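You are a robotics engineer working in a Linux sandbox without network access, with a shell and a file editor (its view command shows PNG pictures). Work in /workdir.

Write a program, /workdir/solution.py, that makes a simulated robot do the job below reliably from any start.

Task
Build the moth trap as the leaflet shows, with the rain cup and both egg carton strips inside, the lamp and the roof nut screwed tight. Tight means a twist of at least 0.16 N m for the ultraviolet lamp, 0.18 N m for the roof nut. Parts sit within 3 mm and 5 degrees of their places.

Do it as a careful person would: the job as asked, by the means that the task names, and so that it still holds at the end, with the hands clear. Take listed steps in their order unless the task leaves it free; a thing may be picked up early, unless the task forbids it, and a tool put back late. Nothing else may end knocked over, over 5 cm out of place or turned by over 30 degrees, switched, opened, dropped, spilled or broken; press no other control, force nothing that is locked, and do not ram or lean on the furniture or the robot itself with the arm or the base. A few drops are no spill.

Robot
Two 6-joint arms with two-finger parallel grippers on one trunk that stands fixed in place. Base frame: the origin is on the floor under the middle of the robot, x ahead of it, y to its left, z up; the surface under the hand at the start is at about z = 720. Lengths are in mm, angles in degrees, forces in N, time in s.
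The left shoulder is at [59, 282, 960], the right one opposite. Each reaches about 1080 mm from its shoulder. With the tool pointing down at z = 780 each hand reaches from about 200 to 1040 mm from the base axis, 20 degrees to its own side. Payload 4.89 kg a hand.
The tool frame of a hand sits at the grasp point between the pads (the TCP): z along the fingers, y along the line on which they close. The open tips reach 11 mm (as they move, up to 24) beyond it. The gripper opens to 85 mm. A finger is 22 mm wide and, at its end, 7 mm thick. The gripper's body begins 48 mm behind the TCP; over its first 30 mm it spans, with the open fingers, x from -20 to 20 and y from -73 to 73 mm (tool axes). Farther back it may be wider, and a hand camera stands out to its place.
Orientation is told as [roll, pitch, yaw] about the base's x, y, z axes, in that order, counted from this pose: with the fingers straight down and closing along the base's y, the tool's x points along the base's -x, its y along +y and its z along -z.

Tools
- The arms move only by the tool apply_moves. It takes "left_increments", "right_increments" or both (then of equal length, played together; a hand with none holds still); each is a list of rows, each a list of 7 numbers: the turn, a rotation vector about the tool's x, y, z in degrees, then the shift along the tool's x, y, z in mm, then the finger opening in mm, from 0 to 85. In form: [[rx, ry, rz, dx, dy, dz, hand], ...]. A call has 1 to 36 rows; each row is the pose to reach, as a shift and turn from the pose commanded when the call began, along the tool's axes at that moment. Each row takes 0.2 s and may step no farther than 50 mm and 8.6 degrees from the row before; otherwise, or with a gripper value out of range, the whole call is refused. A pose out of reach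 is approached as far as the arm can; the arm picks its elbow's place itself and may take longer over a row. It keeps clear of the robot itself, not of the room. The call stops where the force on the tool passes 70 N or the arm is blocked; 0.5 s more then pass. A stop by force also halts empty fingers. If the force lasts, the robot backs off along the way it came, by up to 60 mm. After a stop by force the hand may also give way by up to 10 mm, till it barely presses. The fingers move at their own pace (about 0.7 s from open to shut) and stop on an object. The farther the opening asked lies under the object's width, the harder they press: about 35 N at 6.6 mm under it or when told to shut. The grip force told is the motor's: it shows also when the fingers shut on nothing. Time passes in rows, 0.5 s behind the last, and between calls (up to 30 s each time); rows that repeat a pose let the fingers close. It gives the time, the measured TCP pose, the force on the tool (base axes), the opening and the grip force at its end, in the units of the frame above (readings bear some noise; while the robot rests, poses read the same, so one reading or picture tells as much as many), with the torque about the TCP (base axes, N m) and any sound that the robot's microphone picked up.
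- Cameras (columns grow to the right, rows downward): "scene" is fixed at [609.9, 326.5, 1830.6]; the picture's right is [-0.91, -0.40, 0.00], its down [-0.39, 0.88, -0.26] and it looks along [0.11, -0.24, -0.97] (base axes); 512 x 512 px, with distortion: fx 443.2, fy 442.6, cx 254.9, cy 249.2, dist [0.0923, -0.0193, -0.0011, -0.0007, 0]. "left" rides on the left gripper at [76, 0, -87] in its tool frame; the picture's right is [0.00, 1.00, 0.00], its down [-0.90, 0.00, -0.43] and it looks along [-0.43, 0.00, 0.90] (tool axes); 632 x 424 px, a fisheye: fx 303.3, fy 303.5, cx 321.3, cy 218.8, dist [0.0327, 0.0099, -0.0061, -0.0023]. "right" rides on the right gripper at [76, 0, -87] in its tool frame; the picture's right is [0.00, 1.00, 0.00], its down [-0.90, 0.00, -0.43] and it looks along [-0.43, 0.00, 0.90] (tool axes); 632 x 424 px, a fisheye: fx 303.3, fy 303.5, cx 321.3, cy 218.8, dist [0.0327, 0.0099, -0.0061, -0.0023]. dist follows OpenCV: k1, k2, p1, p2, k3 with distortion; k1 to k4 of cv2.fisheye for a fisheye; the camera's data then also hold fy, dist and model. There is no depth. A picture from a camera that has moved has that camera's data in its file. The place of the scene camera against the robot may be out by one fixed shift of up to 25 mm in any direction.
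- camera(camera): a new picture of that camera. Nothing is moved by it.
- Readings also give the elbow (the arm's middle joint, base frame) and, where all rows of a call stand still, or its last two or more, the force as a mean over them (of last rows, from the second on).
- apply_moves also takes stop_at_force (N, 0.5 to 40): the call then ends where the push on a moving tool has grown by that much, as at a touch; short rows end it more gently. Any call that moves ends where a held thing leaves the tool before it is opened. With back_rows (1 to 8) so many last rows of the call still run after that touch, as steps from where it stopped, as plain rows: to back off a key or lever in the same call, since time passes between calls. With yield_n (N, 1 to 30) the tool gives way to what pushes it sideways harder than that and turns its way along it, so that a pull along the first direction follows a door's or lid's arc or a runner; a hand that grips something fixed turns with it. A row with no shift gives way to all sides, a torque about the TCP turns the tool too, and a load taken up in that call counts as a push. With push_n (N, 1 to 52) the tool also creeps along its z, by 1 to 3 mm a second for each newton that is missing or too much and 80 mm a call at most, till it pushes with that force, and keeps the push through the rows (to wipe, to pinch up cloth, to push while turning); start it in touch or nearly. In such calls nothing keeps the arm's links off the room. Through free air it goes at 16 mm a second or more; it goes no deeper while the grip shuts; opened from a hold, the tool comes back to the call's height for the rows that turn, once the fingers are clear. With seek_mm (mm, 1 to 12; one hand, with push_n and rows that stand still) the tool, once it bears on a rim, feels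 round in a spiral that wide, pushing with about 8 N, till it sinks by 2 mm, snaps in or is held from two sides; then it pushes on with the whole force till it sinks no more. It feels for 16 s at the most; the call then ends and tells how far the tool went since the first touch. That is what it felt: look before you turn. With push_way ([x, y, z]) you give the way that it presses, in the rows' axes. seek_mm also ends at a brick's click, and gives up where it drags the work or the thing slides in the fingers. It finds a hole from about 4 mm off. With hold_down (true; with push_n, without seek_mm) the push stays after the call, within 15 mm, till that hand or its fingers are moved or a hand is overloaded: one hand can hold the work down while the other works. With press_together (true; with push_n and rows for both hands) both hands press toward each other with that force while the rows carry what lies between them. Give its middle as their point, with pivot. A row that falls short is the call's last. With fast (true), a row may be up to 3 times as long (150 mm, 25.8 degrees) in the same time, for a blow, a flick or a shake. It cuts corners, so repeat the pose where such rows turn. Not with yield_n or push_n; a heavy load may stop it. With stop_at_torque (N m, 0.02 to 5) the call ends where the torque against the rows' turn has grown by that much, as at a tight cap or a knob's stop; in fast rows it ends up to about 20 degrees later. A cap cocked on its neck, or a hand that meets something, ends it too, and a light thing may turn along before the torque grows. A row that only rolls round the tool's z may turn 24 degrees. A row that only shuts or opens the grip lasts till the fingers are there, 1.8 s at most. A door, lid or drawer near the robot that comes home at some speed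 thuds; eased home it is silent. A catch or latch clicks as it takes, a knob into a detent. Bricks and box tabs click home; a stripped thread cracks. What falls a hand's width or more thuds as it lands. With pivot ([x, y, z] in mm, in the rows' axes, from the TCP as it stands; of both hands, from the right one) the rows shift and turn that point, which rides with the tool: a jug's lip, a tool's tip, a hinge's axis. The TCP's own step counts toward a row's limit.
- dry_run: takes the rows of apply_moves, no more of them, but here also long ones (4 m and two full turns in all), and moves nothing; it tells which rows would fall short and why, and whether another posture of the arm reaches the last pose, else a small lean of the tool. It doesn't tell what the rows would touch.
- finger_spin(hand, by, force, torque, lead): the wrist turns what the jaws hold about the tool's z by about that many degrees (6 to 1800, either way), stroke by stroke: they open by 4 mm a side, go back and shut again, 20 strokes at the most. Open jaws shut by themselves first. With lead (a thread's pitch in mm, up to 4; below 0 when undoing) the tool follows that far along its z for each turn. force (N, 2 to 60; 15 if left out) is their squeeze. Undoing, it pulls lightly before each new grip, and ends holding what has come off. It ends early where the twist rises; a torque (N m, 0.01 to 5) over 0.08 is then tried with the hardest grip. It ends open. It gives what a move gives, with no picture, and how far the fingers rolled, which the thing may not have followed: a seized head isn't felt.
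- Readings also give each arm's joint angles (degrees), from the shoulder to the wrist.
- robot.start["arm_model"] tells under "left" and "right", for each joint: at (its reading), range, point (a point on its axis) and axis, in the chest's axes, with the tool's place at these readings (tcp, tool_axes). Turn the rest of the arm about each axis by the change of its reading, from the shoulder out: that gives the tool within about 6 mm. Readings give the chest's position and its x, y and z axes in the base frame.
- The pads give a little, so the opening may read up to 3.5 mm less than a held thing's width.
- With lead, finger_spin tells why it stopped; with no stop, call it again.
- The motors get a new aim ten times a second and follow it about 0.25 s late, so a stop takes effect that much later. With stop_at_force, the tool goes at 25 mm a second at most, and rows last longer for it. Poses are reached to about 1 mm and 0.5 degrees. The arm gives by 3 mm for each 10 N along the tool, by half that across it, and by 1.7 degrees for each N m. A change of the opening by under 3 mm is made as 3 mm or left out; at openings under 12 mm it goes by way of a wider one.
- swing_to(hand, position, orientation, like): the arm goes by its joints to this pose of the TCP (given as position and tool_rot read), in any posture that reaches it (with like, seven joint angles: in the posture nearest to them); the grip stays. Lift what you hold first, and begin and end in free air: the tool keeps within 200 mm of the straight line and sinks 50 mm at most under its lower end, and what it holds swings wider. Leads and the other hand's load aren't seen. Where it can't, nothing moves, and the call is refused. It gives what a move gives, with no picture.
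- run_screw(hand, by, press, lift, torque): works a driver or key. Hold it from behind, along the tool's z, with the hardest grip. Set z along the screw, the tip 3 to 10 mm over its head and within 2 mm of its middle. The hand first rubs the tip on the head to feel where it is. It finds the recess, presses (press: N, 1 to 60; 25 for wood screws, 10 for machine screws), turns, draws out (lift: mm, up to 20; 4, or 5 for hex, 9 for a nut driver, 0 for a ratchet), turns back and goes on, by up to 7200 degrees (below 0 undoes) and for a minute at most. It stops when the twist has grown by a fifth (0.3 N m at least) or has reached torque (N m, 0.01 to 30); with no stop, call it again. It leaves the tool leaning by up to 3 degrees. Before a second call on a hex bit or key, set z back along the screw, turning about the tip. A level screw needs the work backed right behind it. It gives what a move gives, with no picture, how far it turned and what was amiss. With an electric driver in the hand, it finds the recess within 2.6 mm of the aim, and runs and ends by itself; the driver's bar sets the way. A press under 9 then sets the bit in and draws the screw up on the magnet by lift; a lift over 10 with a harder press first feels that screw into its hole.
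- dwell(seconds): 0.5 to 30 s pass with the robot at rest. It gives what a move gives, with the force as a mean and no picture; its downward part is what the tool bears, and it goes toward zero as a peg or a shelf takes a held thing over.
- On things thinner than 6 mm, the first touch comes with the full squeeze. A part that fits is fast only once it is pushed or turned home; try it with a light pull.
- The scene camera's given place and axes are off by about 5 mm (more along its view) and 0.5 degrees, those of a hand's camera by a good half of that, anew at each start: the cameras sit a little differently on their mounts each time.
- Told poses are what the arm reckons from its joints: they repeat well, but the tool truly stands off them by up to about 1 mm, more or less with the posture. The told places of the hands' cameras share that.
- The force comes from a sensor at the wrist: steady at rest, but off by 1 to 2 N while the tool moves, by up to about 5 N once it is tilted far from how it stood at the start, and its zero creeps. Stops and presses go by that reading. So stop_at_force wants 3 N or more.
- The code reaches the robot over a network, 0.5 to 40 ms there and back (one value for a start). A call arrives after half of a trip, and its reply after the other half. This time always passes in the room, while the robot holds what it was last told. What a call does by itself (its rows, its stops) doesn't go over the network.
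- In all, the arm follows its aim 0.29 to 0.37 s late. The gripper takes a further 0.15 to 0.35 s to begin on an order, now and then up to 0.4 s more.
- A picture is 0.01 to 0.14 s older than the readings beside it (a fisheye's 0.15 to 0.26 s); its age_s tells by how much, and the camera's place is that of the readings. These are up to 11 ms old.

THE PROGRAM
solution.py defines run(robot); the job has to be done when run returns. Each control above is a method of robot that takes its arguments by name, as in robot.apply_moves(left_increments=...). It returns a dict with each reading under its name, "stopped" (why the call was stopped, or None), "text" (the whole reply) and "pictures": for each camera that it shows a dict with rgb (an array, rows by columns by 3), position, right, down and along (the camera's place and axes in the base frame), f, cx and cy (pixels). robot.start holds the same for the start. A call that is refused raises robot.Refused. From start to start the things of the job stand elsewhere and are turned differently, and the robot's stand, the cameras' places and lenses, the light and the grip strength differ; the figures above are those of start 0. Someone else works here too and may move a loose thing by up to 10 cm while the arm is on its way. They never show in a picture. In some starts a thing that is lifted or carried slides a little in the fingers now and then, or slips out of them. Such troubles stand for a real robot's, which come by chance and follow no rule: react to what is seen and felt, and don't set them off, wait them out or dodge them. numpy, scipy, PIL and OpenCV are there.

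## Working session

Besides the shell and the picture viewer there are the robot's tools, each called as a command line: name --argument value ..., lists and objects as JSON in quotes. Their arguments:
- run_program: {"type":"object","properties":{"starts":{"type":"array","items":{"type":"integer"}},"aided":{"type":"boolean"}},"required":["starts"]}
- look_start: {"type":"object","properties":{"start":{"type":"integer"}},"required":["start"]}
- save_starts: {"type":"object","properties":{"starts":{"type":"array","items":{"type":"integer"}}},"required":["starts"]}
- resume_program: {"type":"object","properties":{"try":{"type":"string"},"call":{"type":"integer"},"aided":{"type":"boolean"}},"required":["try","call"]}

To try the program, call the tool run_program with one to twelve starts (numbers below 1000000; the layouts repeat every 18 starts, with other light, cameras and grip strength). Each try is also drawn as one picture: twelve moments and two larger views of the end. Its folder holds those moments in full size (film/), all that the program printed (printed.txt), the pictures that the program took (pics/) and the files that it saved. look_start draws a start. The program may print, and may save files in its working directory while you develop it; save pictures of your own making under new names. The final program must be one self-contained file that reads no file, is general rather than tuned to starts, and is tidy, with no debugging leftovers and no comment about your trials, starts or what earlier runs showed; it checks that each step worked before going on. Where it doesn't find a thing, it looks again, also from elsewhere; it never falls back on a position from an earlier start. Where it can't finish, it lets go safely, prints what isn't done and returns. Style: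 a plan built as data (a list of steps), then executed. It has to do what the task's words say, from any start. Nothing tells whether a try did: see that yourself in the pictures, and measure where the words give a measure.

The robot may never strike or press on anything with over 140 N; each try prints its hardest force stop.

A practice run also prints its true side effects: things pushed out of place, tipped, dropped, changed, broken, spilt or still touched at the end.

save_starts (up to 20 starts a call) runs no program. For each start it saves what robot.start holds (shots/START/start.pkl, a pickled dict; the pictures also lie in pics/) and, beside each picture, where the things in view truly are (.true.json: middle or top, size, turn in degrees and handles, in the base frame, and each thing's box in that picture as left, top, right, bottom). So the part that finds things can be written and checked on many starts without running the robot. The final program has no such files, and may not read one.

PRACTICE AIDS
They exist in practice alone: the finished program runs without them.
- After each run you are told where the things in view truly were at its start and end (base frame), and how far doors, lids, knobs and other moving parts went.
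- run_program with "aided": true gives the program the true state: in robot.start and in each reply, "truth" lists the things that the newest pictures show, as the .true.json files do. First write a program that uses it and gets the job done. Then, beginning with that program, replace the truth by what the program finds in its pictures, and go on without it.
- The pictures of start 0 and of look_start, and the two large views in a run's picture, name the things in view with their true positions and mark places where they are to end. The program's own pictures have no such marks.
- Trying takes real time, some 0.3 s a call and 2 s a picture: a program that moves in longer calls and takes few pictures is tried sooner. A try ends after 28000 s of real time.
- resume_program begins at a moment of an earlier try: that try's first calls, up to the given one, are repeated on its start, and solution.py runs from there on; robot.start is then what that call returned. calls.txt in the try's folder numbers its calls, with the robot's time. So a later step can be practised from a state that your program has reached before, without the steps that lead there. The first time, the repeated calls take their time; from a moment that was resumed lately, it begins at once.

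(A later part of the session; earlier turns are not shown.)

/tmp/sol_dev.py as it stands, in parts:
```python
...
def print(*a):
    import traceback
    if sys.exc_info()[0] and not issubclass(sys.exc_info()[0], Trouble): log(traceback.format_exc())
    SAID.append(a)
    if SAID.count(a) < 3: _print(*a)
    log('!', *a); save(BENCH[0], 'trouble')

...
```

View /workdir/v/m.png

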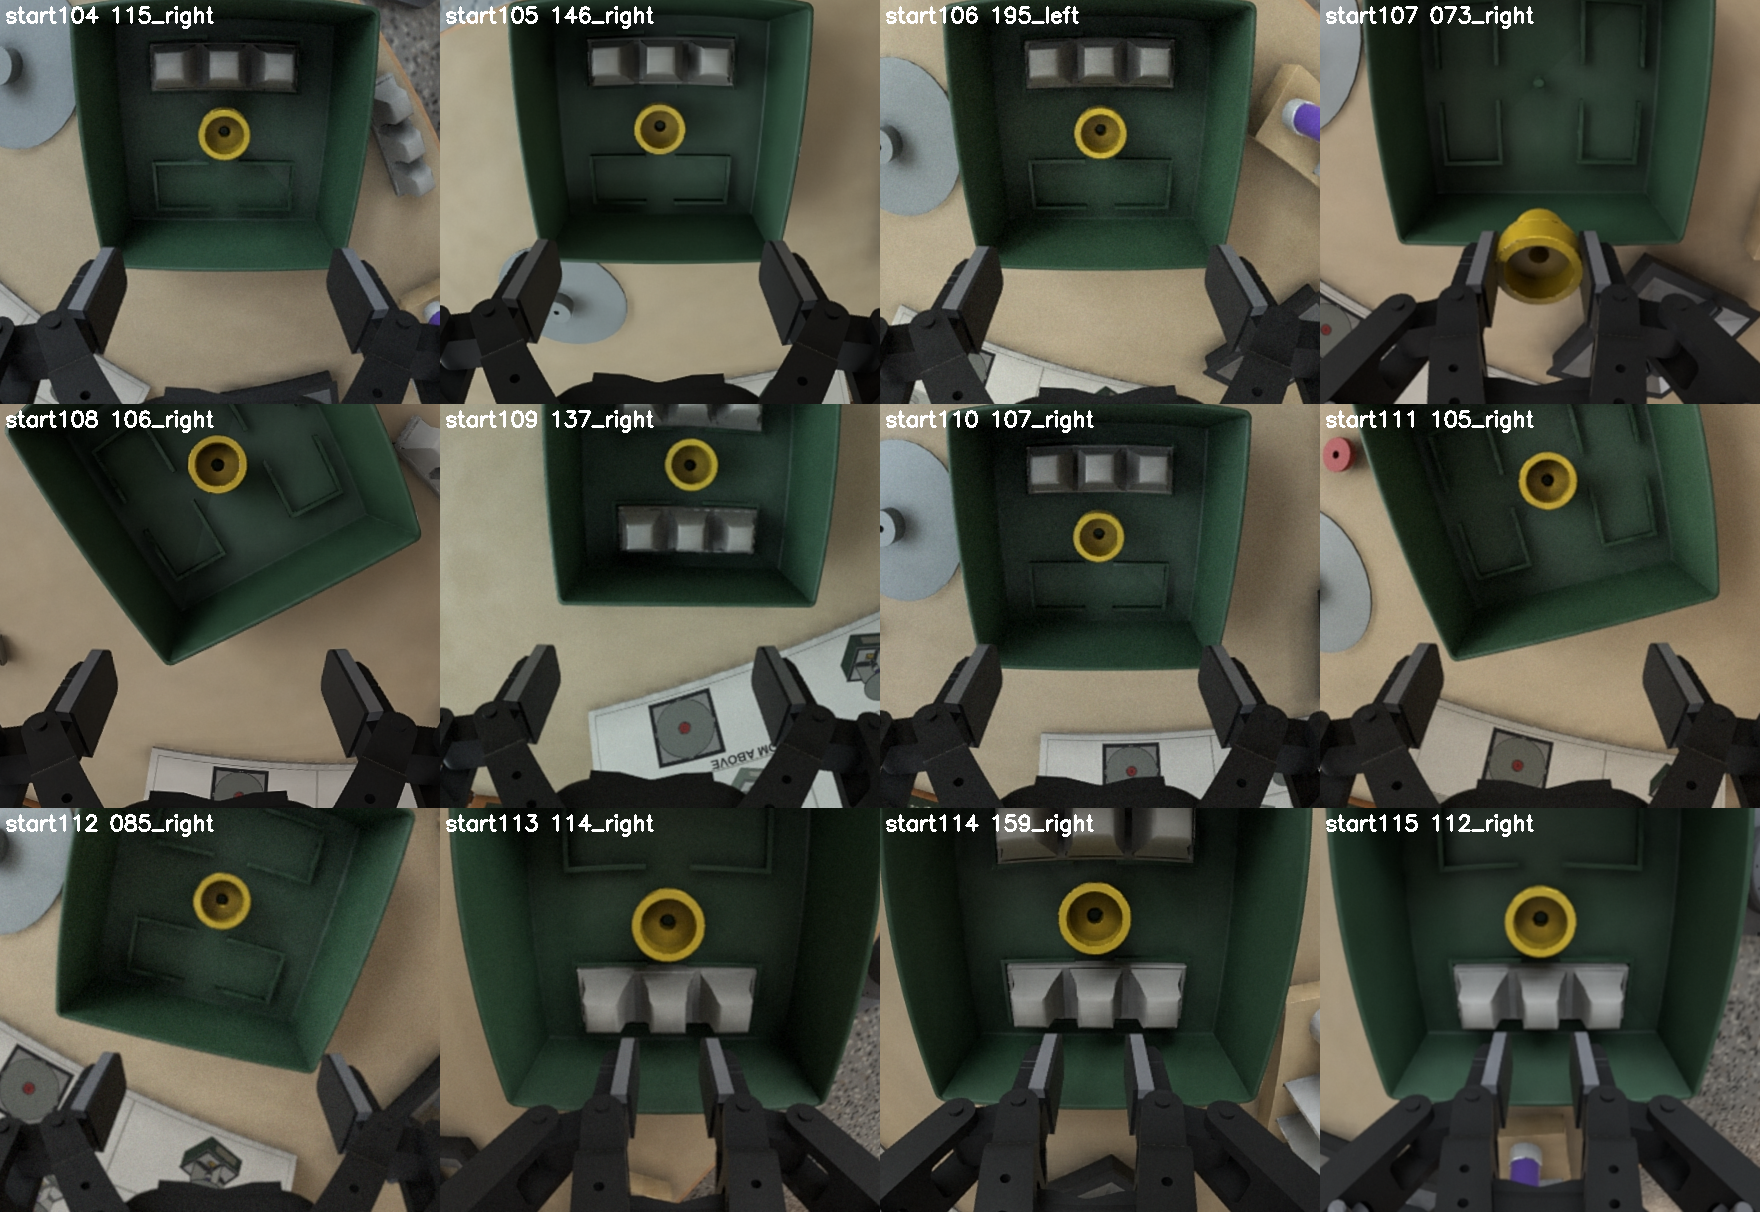

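```bash
cd /workdir; cat > tubs.py <<'E'
import glob,sys,cv2,numpy as np
from scipy.ndimage import binary_fill_holes
tiles=[]
for d in sorted(glob.glob(f'runs/{sys.argv[1]}_start*')):
    best=None
    for f in sorted(glob.glob(d+'/pics/*.png')):
        if 'scene' in f: continue
        im=cv2.imread(f).astype(int); b,g,r=im[...,0],im[...,1],im[...,2]
        m=((g>r*1.25+4)&(g>b*1.05)); y=(r>b*2.6)&(g>b*2.1)&(r>70)
        if m.mean()>0.07 and y[90:260,240:400].sum()>350 and m[90:260,220:420].mean()>0.15: best=f
    im=cv2.imread(best)[0:400,100:540]
    cv2.putText(im,d.split('_')[-1]+' '+best.split('/')[-1][:-4],(5,392),0,0.7,(255,255,255),2); tiles.append(im)
while len(tiles)%4: tiles.append(tiles[0]*0)
cv2.imwrite('v/m.png',np.vstack([np.hstack(tiles[i:i+4]) for i in range(0,len(tiles),4)]))
E
python tubs.py 069
```

```text
(no output)
```

View /workdir/v/m.png

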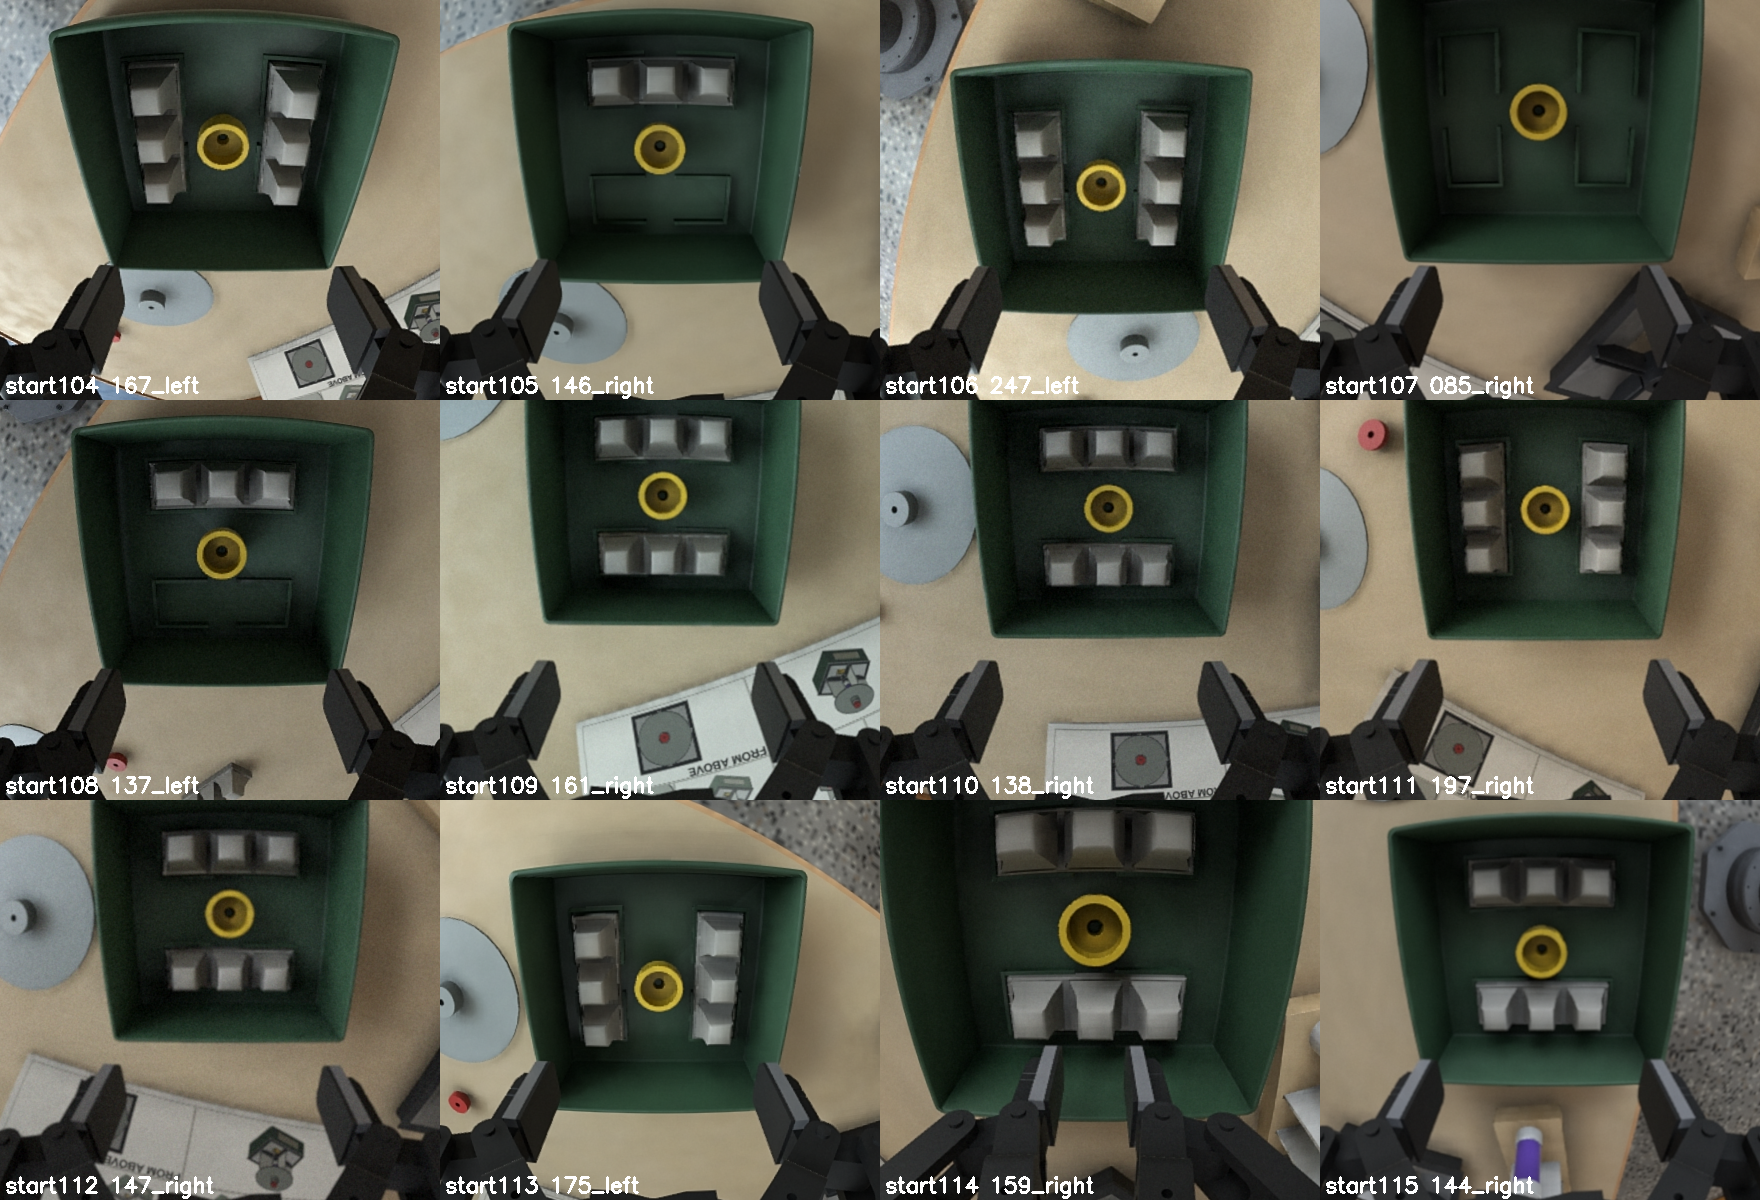

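```bash
cd /workdir; python - <<'E'
import glob,cv2,numpy as np
rows=[]
for d,a in (('105',146),('108',137)):
    fs=[f for f in sorted(glob.glob(f'runs/069_start{d}/pics/*.png')) if int(f.split('/')[-1][:3])>a and 'scene' not in f]
    keep=[]
    for f in fs[:26]:
        im=cv2.imread(f); b,g,r=[im[...,i].astype(int) for i in range(3)]
        if ((g>r*1.25+4)&(g>b*1.05)).mean()>0.06:
            im=im[0:400,100:540].copy(); cv2.putText(im,d+' '+f.split('/')[-1][:-4],(5,392),0,0.7,(255,255,255),2); keep.append(im)
    keep=keep[:8][-4:]
    rows.append(np.hstack(keep+[keep[0]*0]*(4-len(keep))))
cv2.imwrite('v/m.png',np.vstack(rows))
# end truth as told: tub(x,y,yaw), strips(x,y,yaw), cup, lid(x,y,yaw), vanes(x,y,yaw), roof, lamp, nut
T={104:((762,66,134),[(799,100,-46)],(762,66),(763,66,-136),[(799,29,-136),(726,30,-46),(727,103,-136),(801,101,-46)],(763,67),(763,66),(763,66)),
105:((747,65,73),[(796,51,72)],(747,65),(748,65,163),[(732,16,163),(699,81,-107),(763,114,163),(797,50,-107)],(748,65),(748,65),(748,65)),
106:((730,37,-69),[(776,54,-69)],(730,37),(730,37,-69),[(747,-12,-159),(681,21,-69),(714,86,-159),(780,54,-69)],(730,37),(730,37),(730,37)),
107:((744,51,-155),[(723,95,25),(767,5,25)],(745,51),(745,51,-65),[(698,29,-65),(723,97,-155),(792,73,-65),(765,3,-155)],(745,50),(745,51),(745,51)),
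108:((760,64,37),[(730,105,-143)],(760,64),(761,64,-53),[(793,24,-143),(718,35,-53),(731,107,-143),(803,94,-53)],(761,64),(761,64),(761,64)),
109:((685,-41,86),[(737,-43,86)],(685,-40),(686,-40,86),[(681,-92,176),(634,-35,-94),(689,12,176),(737,-45,-94)],(685,-40),(686,-40),(686,-40)),
110:((731,20,93),[(782,23,-88)],(732,21),(732,20,3),[(733,-31,-177),(680,19,-87),(730,72,-177),(784,23,-87)],(732,20),(732,20),(732,20)),
111:((747,49,3),[(743,100,-177)],(747,49),(748,49,-88),[(748,-3,-178),(696,49,-88),(746,101,-178),(800,51,-88)],(748,48),(748,49),(748,49)),
112:((716,7,-78),[(766,18,101)],(716,7),(716,7,102),[(767,18,-78),(727,-44,-168),(666,-4,-78),(706,58,-168)],(716,7),(716,7),(716,7)),
113:((714,108,-163),[(699,154,-163)],(714,108),(714,107,-73),[(729,58,-163),(664,94,-73),(699,157,-163),(764,122,-73)],(714,107),(714,107),(714,107)),
114:((759,67,90),[(808,68,-90)],(759,68),(760,67,180),[(760,15,180),(708,67,-90),(760,118,180),(811,66,-90)],(760,67),(760,67),(760,67)),
115:((732,79,175),[(728,29,-5),(737,129,175)],(732,79),(733,79,85),[(784,72,-95),(729,27,175),(682,83,-95),(737,131,175)],(733,79),(733,79),(733,79))}
def off(p,base,r):
    return min(np.hypot(p[0]-base[0]-r*np.cos(a),p[1]-base[1]-r*np.sin(a)) for a in np.radians(base[2]+np.arange(4)*90))
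w=lambda a:abs((a+45)%90-45)
for k,(tub,strips,cup,lid,vanes,roof,lamp,nut) in T.items():
    print(k,'strip %.1f'%max(off(s,tub,50) for s in strips),'cup %.1f lid %.1f'%(off(cup,tub,0),off(lid,tub,0)),'vane %.1f'%max(off(v,lid,51.5) for v in vanes),'top %.1f'%max(off(p,lid,0) for p in (roof,lamp,nut)),'deg',max([w(s[2]-tub[2]) for s in strips+[lid]]+[w(v[2]-lid[2]) for v in vanes]))
E
```

```text
104 strip 1.3 cup 0.0 lid 1.0 vane 1.2 top 1.0 deg 0
105 strip 1.3 cup 0.0 lid 1.0 vane 1.0 top 0.0 deg 1
106 strip 1.1 cup 0.0 lid 0.0 vane 2.6 top 0.0 deg 0
107 strip 2.0 cup 1.0 lid 1.0 vane 2.2 top 1.0 deg 0
108 strip 1.1 cup 0.0 lid 1.0 vane 2.7 top 0.0 deg 0
109 strip 2.6 cup 1.0 lid 1.4 vane 1.5 top 1.0 deg 0
110 strip 1.1 cup 1.4 lid 1.0 vane 1.8 top 0.0 deg 1
111 strip 1.7 cup 0.0 lid 1.0 vane 1.9 top 1.0 deg 1
112 strip 1.2 cup 0.0 lid 0.0 vane 0.9 top 0.0 deg 1
113 strip 1.9 cup 0.0 lid 1.0 vane 2.2 top 0.0 deg 0
114 strip 1.4 cup 1.0 lid 1.0 vane 1.1 top 0.0 deg 0
115 strip 0.7 cup 0.0 lid 1.0 vane 2.5 top 0.0 deg 0
```

View /workdir/v/m.png

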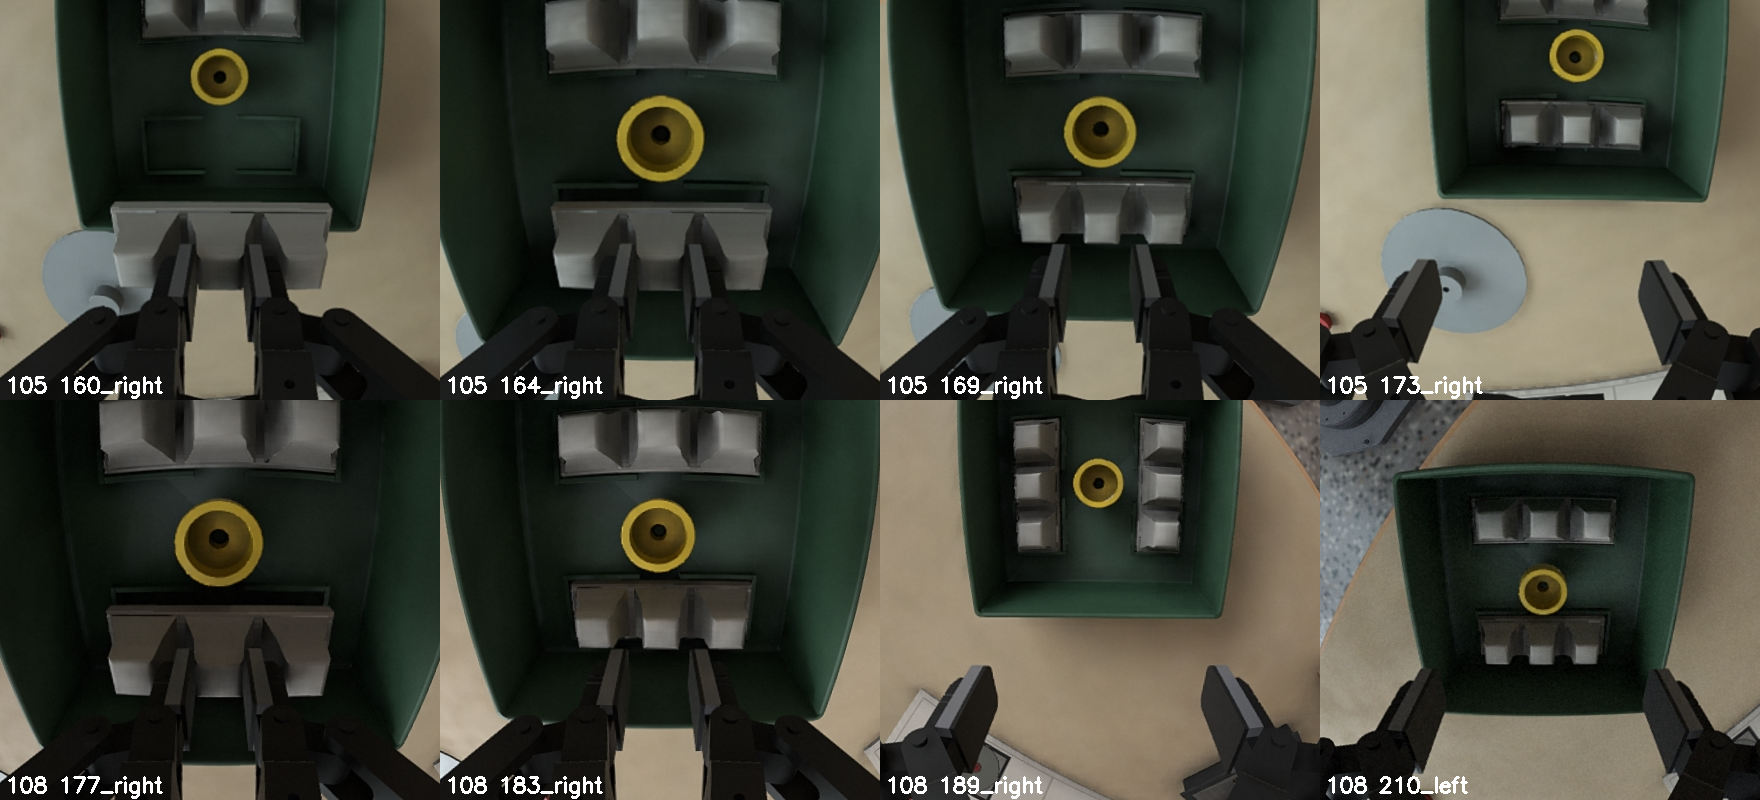

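View /workdir/runs/069_start111/film.png

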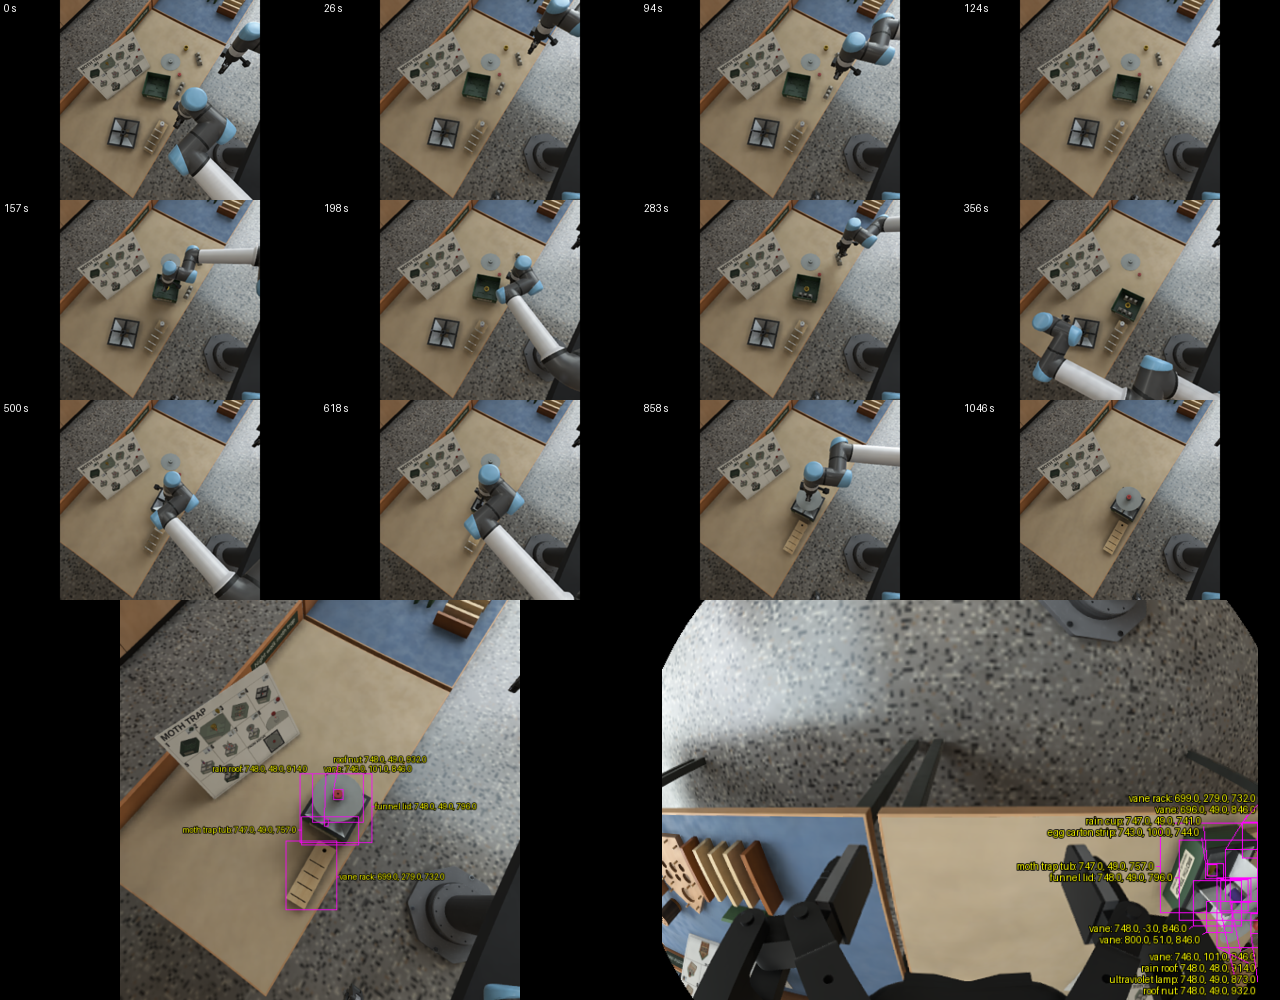

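run_program --starts '[116,117,118,119,120,121]'

```text
start 116: the program ran to its end; ended at 882 s after 358 calls; force stops 0; side effects: none; picture: runs/070_start116/film.png
truly, at the start (base frame, mm): moth trap tub middle [759.0, 114.0, 757.0], turned -11.0 degrees; egg carton strip middle [661.0, -71.0, 740.0], turned -2.0 degrees; egg carton strip middle [706.0, -293.0, 740.0], turned 104.0 degrees; rain cup middle [680.0, -133.0, 737.0], turned 72.0 degrees; funnel lid middle [859.0, 449.0, 748.0], turned 179.0 degrees; vane middle [658.0, 446.0, 774.0], turned -99.0 degrees; vane middle [651.0, 405.0, 774.0], turned -99.0 degrees; vane middle [644.0, 363.0, 774.0], turned -99.0 degrees; vane middle [637.0, 322.0, 774.0], turned -99.0 degrees; rain roof middle [960.0, -156.0, 730.0], turned -3.0 degrees; ultraviolet lamp middle [629.0, 271.0, 793.0], turned -99.0 degrees; roof nut middle [892.0, -301.0, 728.0], turned -93.0 degrees; vane rack middle [643.0, 357.0, 732.0], turned -99.0 degrees
truly, at the end (base frame, mm): moth trap tub middle [731.0, 81.0, 757.0], turned -27.0 degrees; egg carton strip middle [753.0, 125.0, 744.0], turned -27.0 degrees; rain cup middle [731.0, 81.0, 741.0], turned 74.0 degrees; funnel lid middle [732.0, 81.0, 796.0], turned 153.0 degrees; vane middle [708.0, 35.0, 846.0], turned 153.0 degrees; vane middle [685.0, 104.0, 846.0], turned -117.0 degrees; vane middle [757.0, 126.0, 846.0], turned 153.0 degrees; vane middle [778.0, 57.0, 846.0], turned -117.0 degrees; rain roof middle [732.0, 80.0, 914.0], turned -5.0 degrees; ultraviolet lamp middle [732.0, 81.0, 873.0], turned -127.0 degrees; roof nut middle [732.0, 81.0, 932.0], turned -111.0 degrees; vane rack middle [643.0, 357.0, 732.0], turned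 -99.0 degrees
The moth trap is built.

start 117: the program ran to its end; ended at 1164 s after 451 calls; force stops 0; side effects: none; picture: runs/070_start117/film.png
truly, at the start (base frame, mm): moth trap tub middle [831.0, 65.0, 757.0], turned 136.0 degrees; egg carton strip middle [639.0, -136.0, 740.0], turned -153.0 degrees; egg carton strip middle [656.0, -331.0, 740.0], turned 99.0 degrees; rain cup middle [803.0, -356.0, 737.0], turned 40.0 degrees; funnel lid middle [887.0, 375.0, 748.0], turned 158.0 degrees; vane middle [675.0, 467.0, 774.0], turned -82.0 degrees; vane middle [681.0, 426.0, 774.0], turned -82.0 degrees; vane middle [686.0, 384.0, 774.0], turned -82.0 degrees; vane middle [692.0, 343.0, 774.0], turned -82.0 degrees; rain roof middle [851.0, -210.0, 730.0], turned -158.0 degrees; ultraviolet lamp middle [699.0, 291.0, 793.0], turned -82.0 degrees; roof nut middle [613.0, 40.0, 728.0], turned -71.0 degrees; vane rack middle [687.0, 378.0, 732.0], turned -82.0 degrees
truly, at the end (base frame, mm): moth trap tub middle [759.0, 77.0, 757.0], turned 120.0 degrees; egg carton strip middle [803.0, 102.0, 744.0], turned -60.0 degrees; rain cup middle [759.0, 78.0, 741.0], turned 69.0 degrees; funnel lid middle [759.0, 77.0, 796.0], turned 30.0 degrees; vane middle [785.0, 33.0, 846.0], turned -150.0 degrees; vane middle [714.0, 52.0, 846.0], turned -60.0 degrees; vane middle [733.0, 123.0, 846.0], turned -150.0 degrees; vane middle [804.0, 103.0, 846.0], turned -60.0 degrees; rain roof middle [759.0, 77.0, 914.0], turned -135.0 degrees; ultraviolet lamp middle [759.0, 77.0, 873.0], turned -112.0 degrees; roof nut middle [759.0, 77.0, 932.0], turned -86.0 degrees; vane rack middle [687.0, 378.0, 732.0], turned -82.0 degrees
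press the funnel lid on: the funnel lid slipped out of the fingers
press the funnel lid on: the funnel lid slipped out of the fingers
The moth trap is built.

start 118: the program ran to its end; ended at 914 s after 386 calls; force stops 0; side effects: none; picture: runs/070_start118/film.png
truly, at the start (base frame, mm): moth trap tub middle [817.0, 61.0, 757.0], turned -157.0 degrees; egg carton strip middle [636.0, 35.0, 740.0], turned -72.0 degrees; egg carton strip middle [774.0, -390.0, 740.0], turned -2.0 degrees; rain cup middle [642.0, -282.0, 737.0], turned 83.0 degrees; funnel lid middle [969.0, 347.0, 748.0], turned 131.0 degrees; vane middle [700.0, 420.0, 774.0], turned -108.0 degrees; vane middle [687.0, 380.0, 774.0], turned -108.0 degrees; vane middle [674.0, 340.0, 774.0], turned -108.0 degrees; vane middle [661.0, 300.0, 774.0], turned -108.0 degrees; rain roof middle [810.0, -180.0, 730.0], turned -90.0 degrees; ultraviolet lamp middle [646.0, 250.0, 793.0], turned -108.0 degrees; roof nut middle [663.0, -175.0, 728.0], turned -57.0 degrees; vane rack middle [672.0, 334.0, 732.0], turned -108.0 degrees
truly, at the end (base frame, mm): moth trap tub middle [744.0, 50.0, 757.0], turned -175.0 degrees; egg carton strip middle [740.0, 100.0, 744.0], turned 5.0 degrees; rain cup middle [744.0, 51.0, 741.0], turned 88.0 degrees; funnel lid middle [744.0, 50.0, 796.0], turned 95.0 degrees; vane middle [749.0, -1.0, 846.0], turned -175.0 degrees; vane middle [693.0, 46.0, 846.0], turned -85.0 degrees; vane middle [740.0, 102.0, 846.0], turned -175.0 degrees; vane middle [796.0, 53.0, 846.0], turned -85.0 degrees; rain roof middle [744.0, 50.0, 914.0], turned -85.0 degrees; ultraviolet lamp middle [744.0, 50.0, 873.0], turned -127.0 degrees;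 roof nut middle [744.0, 50.0, 932.0], turned -77.0 degrees; vane rack middle [672.0, 334.0, 732.0], turned -108.0 degrees
The moth trap is built.

start 119: the program ran to its end; ended at 916 s after 368 calls; force stops 0; side effects: none; picture: runs/070_start119/film.png
truly, at the start (base frame, mm): moth trap tub middle [858.0, 113.0, 757.0], turned 46.0 degrees; egg carton strip middle [655.0, -15.0, 740.0], turned -41.0 degrees; egg carton strip middle [674.0, -210.0, 740.0], turned 160.0 degrees; rain cup middle [777.0, -247.0, 737.0], turned 28.0 degrees; funnel lid middle [868.0, 450.0, 748.0], turned 108.0 degrees; vane middle [673.0, 473.0, 774.0], turned -90.0 degrees; vane middle [673.0, 431.0, 774.0], turned -90.0 degrees; vane middle [674.0, 389.0, 774.0], turned -90.0 degrees; vane middle [674.0, 347.0, 774.0], turned -90.0 degrees; rain roof middle [943.0, -141.0, 730.0], turned 14.0 degrees; ultraviolet lamp middle [674.0, 295.0, 793.0], turned -90.0 degrees; roof nut middle [763.0, -101.0, 728.0], turned -40.0 degrees; vane rack middle [674.0, 383.0, 732.0], turned -90.0 degrees
truly, at the end (base frame, mm): moth trap tub middle [715.0, 108.0, 757.0], turned 45.0 degrees; egg carton strip middle [750.0, 74.0, 744.0], turned -135.0 degrees; rain cup middle [715.0, 108.0, 741.0], turned 43.0 degrees; funnel lid middle [716.0, 108.0, 796.0], turned 45.0 degrees; vane middle [679.0, 72.0, 846.0], turned -45.0 degrees; vane middle [679.0, 145.0, 846.0], turned -135.0 degrees; vane middle [752.0, 145.0, 846.0], turned -45.0 degrees; vane middle [752.0, 72.0, 846.0], turned -135.0 degrees; rain roof middle [715.0, 108.0, 914.0], turned 29.0 degrees; ultraviolet lamp middle [716.0, 108.0, 873.0], turned -96.0 degrees; roof nut middle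 [716.0, 108.0, 932.0], turned -44.0 degrees; vane rack middle [674.0, 383.0, 732.0], turned -90.0 degrees
The moth trap is built.

start 120: the program ran to its end; ended at 864 s after 364 calls; force stops 0; side effects: none; picture: runs/070_start120/film.png
truly, at the start (base frame, mm): moth trap tub middle [694.0, 74.0, 757.0], turned -174.0 degrees; egg carton strip middle [902.0, 78.0, 740.0], turned -57.0 degrees; egg carton strip middle [646.0, -230.0, 740.0], turned 77.0 degrees; rain cup middle [884.0, -358.0, 737.0], turned -94.0 degrees; funnel lid middle [910.0, 316.0, 748.0], turned 69.0 degrees; vane middle [719.0, 447.0, 774.0], turned -106.0 degrees; vane middle [708.0, 407.0, 774.0], turned -106.0 degrees; vane middle [696.0, 367.0, 774.0], turned -106.0 degrees; vane middle [684.0, 326.0, 774.0], turned -106.0 degrees; rain roof middle [842.0, -211.0, 730.0], turned -140.0 degrees; ultraviolet lamp middle [670.0, 276.0, 793.0], turned -106.0 degrees; roof nut middle [847.0, -60.0, 728.0], turned -29.0 degrees; vane rack middle [694.0, 361.0, 732.0], turned -106.0 degrees
truly, at the end (base frame, mm): moth trap tub middle [697.0, 75.0, 757.0], turned -175.0 degrees; egg carton strip middle [701.0, 26.0, 744.0], turned -175.0 degrees; egg carton strip middle [693.0, 125.0, 744.0], turned -175.0 degrees; rain cup middle [696.0, 75.0, 741.0], turned -59.0 degrees; funnel lid middle [697.0, 76.0, 796.0], turned 95.0 degrees; vane middle [749.0, 80.0, 846.0], turned -85.0 degrees; vane middle [702.0, 24.0, 846.0], turned -175.0 degrees; vane middle [646.0, 71.0, 846.0], turned -85.0 degrees; vane middle [693.0, 128.0, 846.0], turned -175.0 degrees; rain roof middle [698.0, 75.0, 914.0], turned -106.0 degrees; ultraviolet lamp middle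 [697.0, 76.0, 873.0], turned -128.0 degrees; roof nut middle [697.0, 76.0, 932.0], turned -48.0 degrees; vane rack middle [694.0, 362.0, 732.0], turned -106.0 degrees
The moth trap is built.

start 121: the program ran to its end; ended at 921 s after 373 calls; force stops 0; side effects: none; picture: runs/070_start121/film.png
truly, at the start (base frame, mm): moth trap tub middle [836.0, 14.0, 757.0], turned -162.0 degrees; egg carton strip middle [624.0, -12.0, 740.0], turned 158.0 degrees; egg carton strip middle [660.0, -411.0, 740.0], turned 65.0 degrees; rain cup middle [864.0, -367.0, 737.0], turned -89.0 degrees; funnel lid middle [836.0, 361.0, 748.0], turned 86.0 degrees; vane middle [585.0, 342.0, 774.0], turned -72.0 degrees; vane middle [598.0, 302.0, 774.0], turned -72.0 degrees; vane middle [611.0, 262.0, 774.0], turned -72.0 degrees; vane middle [624.0, 222.0, 774.0], turned -72.0 degrees; rain roof middle [804.0, -199.0, 730.0], turned -90.0 degrees; ultraviolet lamp middle [640.0, 173.0, 793.0], turned -72.0 degrees; roof nut middle [817.0, -424.0, 728.0], turned 42.0 degrees; vane rack middle [613.0, 256.0, 732.0], turned -72.0 degrees
truly, at the end (base frame, mm): moth trap tub middle [730.0, 21.0, 757.0], turned -165.0 degrees; egg carton strip middle [719.0, 68.0, 744.0], turned 14.0 degrees; rain cup middle [730.0, 21.0, 741.0], turned -75.0 degrees; funnel lid middle [731.0, 20.0, 796.0], turned 105.0 degrees; vane middle [743.0, -31.0, 846.0], turned -165.0 degrees; vane middle [681.0, 7.0, 846.0], turned -75.0 degrees; vane middle [719.0, 70.0, 846.0], turned -165.0 degrees; vane middle [782.0, 32.0, 846.0], turned -75.0 degrees; rain roof middle [731.0, 20.0, 914.0], turned -70.0 degrees; ultraviolet lamp middle [731.0, 20.0, 873.0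], turned -81.0 degrees; roof nut middle [731.0, 20.0, 932.0], turned 52.0 degrees; vane rack middle [613.0, 256.0, 732.0], turned -72.0 degrees
The moth trap is built.
```

```bash
cd /workdir; md5sum solution.py /tmp/final.py; grep -n -i -E "(#|\"\"\").*\b(trial|tried out|test|earlier run|start [0-9]|debug|todo|hack)" solution.py; grep -n "print(" solution.py; grep -n "^import\|^from" solution.py
```

```text
5911a9d6b732bada01059bc7adeff3ff  solution.py
5911a9d6b732bada01059bc7adeff3ff  /tmp/final.py
406:def footprint(half, pose):
1557:        spots = free_spots(bench, part, footprint((np.linalg.norm(part.shape.half),), np.eye(4)), roomy=50)
1560:    spots = free_spots(bench, part, footprint(part.shape.half, heading), keep_clear)
1762:    spots = free_spots(bench, part, footprint((size,), np.eye(4)), roomy=70)
1930:    patches = [footprint(part.shape.half, part.pose) for part in others]
1936:        if not workable(bench, goal, reach) or bench.on_table(footprint(TUB.half, goal)).min() < 15:
2211:            print(f'{words}: {trouble}')
2222:    print('Not done: ' + '; '.join(step[0] for step in plan) if plan else 'The moth trap is built.')
7:import math
8:import re
9:from dataclasses import dataclass, field, replace
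10:from functools import lru_cache
11:from itertools import product
12:from typing import Callable, Optional
14:import cv2
15:import numpy as np
16:from scipy.ndimage import binary_fill_holes, gaussian_filter1d
17:from scipy.spatial.transform import Rotation
```

```bash
cd /workdir; md5sum solution.py runs/070_start116/solution.py runs/069_start104/solution.py; python - <<'E'
import glob,cv2,numpy as np
rows=[]
for d in sorted(glob.glob('runs/070_start*')):
    keep=[]
    for f in sorted(glob.glob(d+'/pics/*.png')):
        if 'scene' in f: continue
        im=cv2.imread(f); b,g,r=[im[...,i].astype(int) for i in range(3)]
        m=(g>r*1.25+4)&(g>b*1.05); y=(r>b*2.2)&(g>b*1.8)&(r>60)
        if m.mean()>0.06 and y[20:280,200:440].sum()>250:
            t=cv2.resize(im[0:400,100:540],(297,270)); cv2.putText(t,d[-3:]+' '+f.split('/')[-1][:-4],(5,264),0,0.55,(255,255,255),2); keep.append(t)
    keep=keep[-3:]
    rows.append(np.vstack(keep+[keep[0]*0]*(3-len(keep))))
cv2.imwrite('v/m.png',np.hstack(rows))
T={116:((731,81,-27),[(753,125,-27)],(731,81),(732,81,153),[(708,35,153),(685,104,-117),(757,126,153),(778,57,-117)],(732,80),(732,81),(732,81)),
117:((759,77,120),[(803,102,-60)],(759,78),(759,77,30),[(785,33,-150),(714,52,-60),(733,123,-150),(804,103,-60)],(759,77),(759,77),(759,77)),
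118:((744,50,-175),[(740,100,5)],(744,51),(744,50,95),[(749,-1,-175),(693,46,-85),(740,102,-175),(796,53,-85)],(744,50),(744,50),(744,50)),
119:((715,108,45),[(750,74,-135)],(715,108),(716,108,45),[(679,72,-45),(679,145,-135),(752,145,-45),(752,72,-135)],(715,108),(716,108),(716,108)),
120:((697,75,-175),[(701,26,-175),(693,125,-175)],(696,75),(697,76,95),[(749,80,-85),(702,24,-175),(646,71,-85),(693,128,-175)],(698,75),(697,76),(697,76)),
121:((730,21,-165),[(719,68,14)],(730,21),(731,20,105),[(743,-31,-165),(681,7,-75),(719,70,-165),(782,32,-75)],(731,20),(731,20),(731,20))}
def off(p,base,r):
    return min(np.hypot(p[0]-base[0]-r*np.cos(a),p[1]-base[1]-r*np.sin(a)) for a in np.radians(base[2]+np.arange(4)*90))
w=lambda a:abs((a+45)%90-45)
for k,(tub,strips,cup,lid,vanes,roof,lamp,nut) in T.items():
    print(k,'strip %.1f'%max(off(s,tub,50) for s in strips),'cup %.1f lid %.1f'%(off(cup,tub,0),off(lid,tub,0)),'vane %.1f'%max(off(v,lid,51.5) for v in vanes),'top %.1f'%max(off(p,lid,0) for p in (roof,lamp,nut)),'deg',max([w(s[2]-tub[2]) for s in strips+[lid]]+[w(v[2]-lid[2]) for v in vanes]))
E
cat runs/070_start117/printed.txt
```

```text
5911a9d6b732bada01059bc7adeff3ff  solution.py
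5911a9d6b732bada01059bc7adeff3ff  runs/070_start116/solution.py
5911a9d6b732bada01059bc7adeff3ff  runs/069_start104/solution.py
116 strip 0.9 cup 0.0 lid 1.0 vane 1.8 top 1.0 deg 0
117 strip 0.7 cup 1.0 lid 0.0 vane 1.4 top 0.0 deg 0
118 strip 0.4 cup 1.0 lid 0.0 vane 1.6 top 0.0 deg 0
119 strip 1.4 cup 0.0 lid 1.0 vane 0.8 top 1.0 deg 0
120 strip 0.9 cup 1.0 lid 1.0 vane 0.9 top 1.4 deg 0
121 strip 2.3 cup 0.0 lid 1.4 vane 1.8 top 0.0 deg 1
press the funnel lid on: the funnel lid slipped out of the fingers
press the funnel lid on: the funnel lid slipped out of the fingers
The moth trap is built.
```

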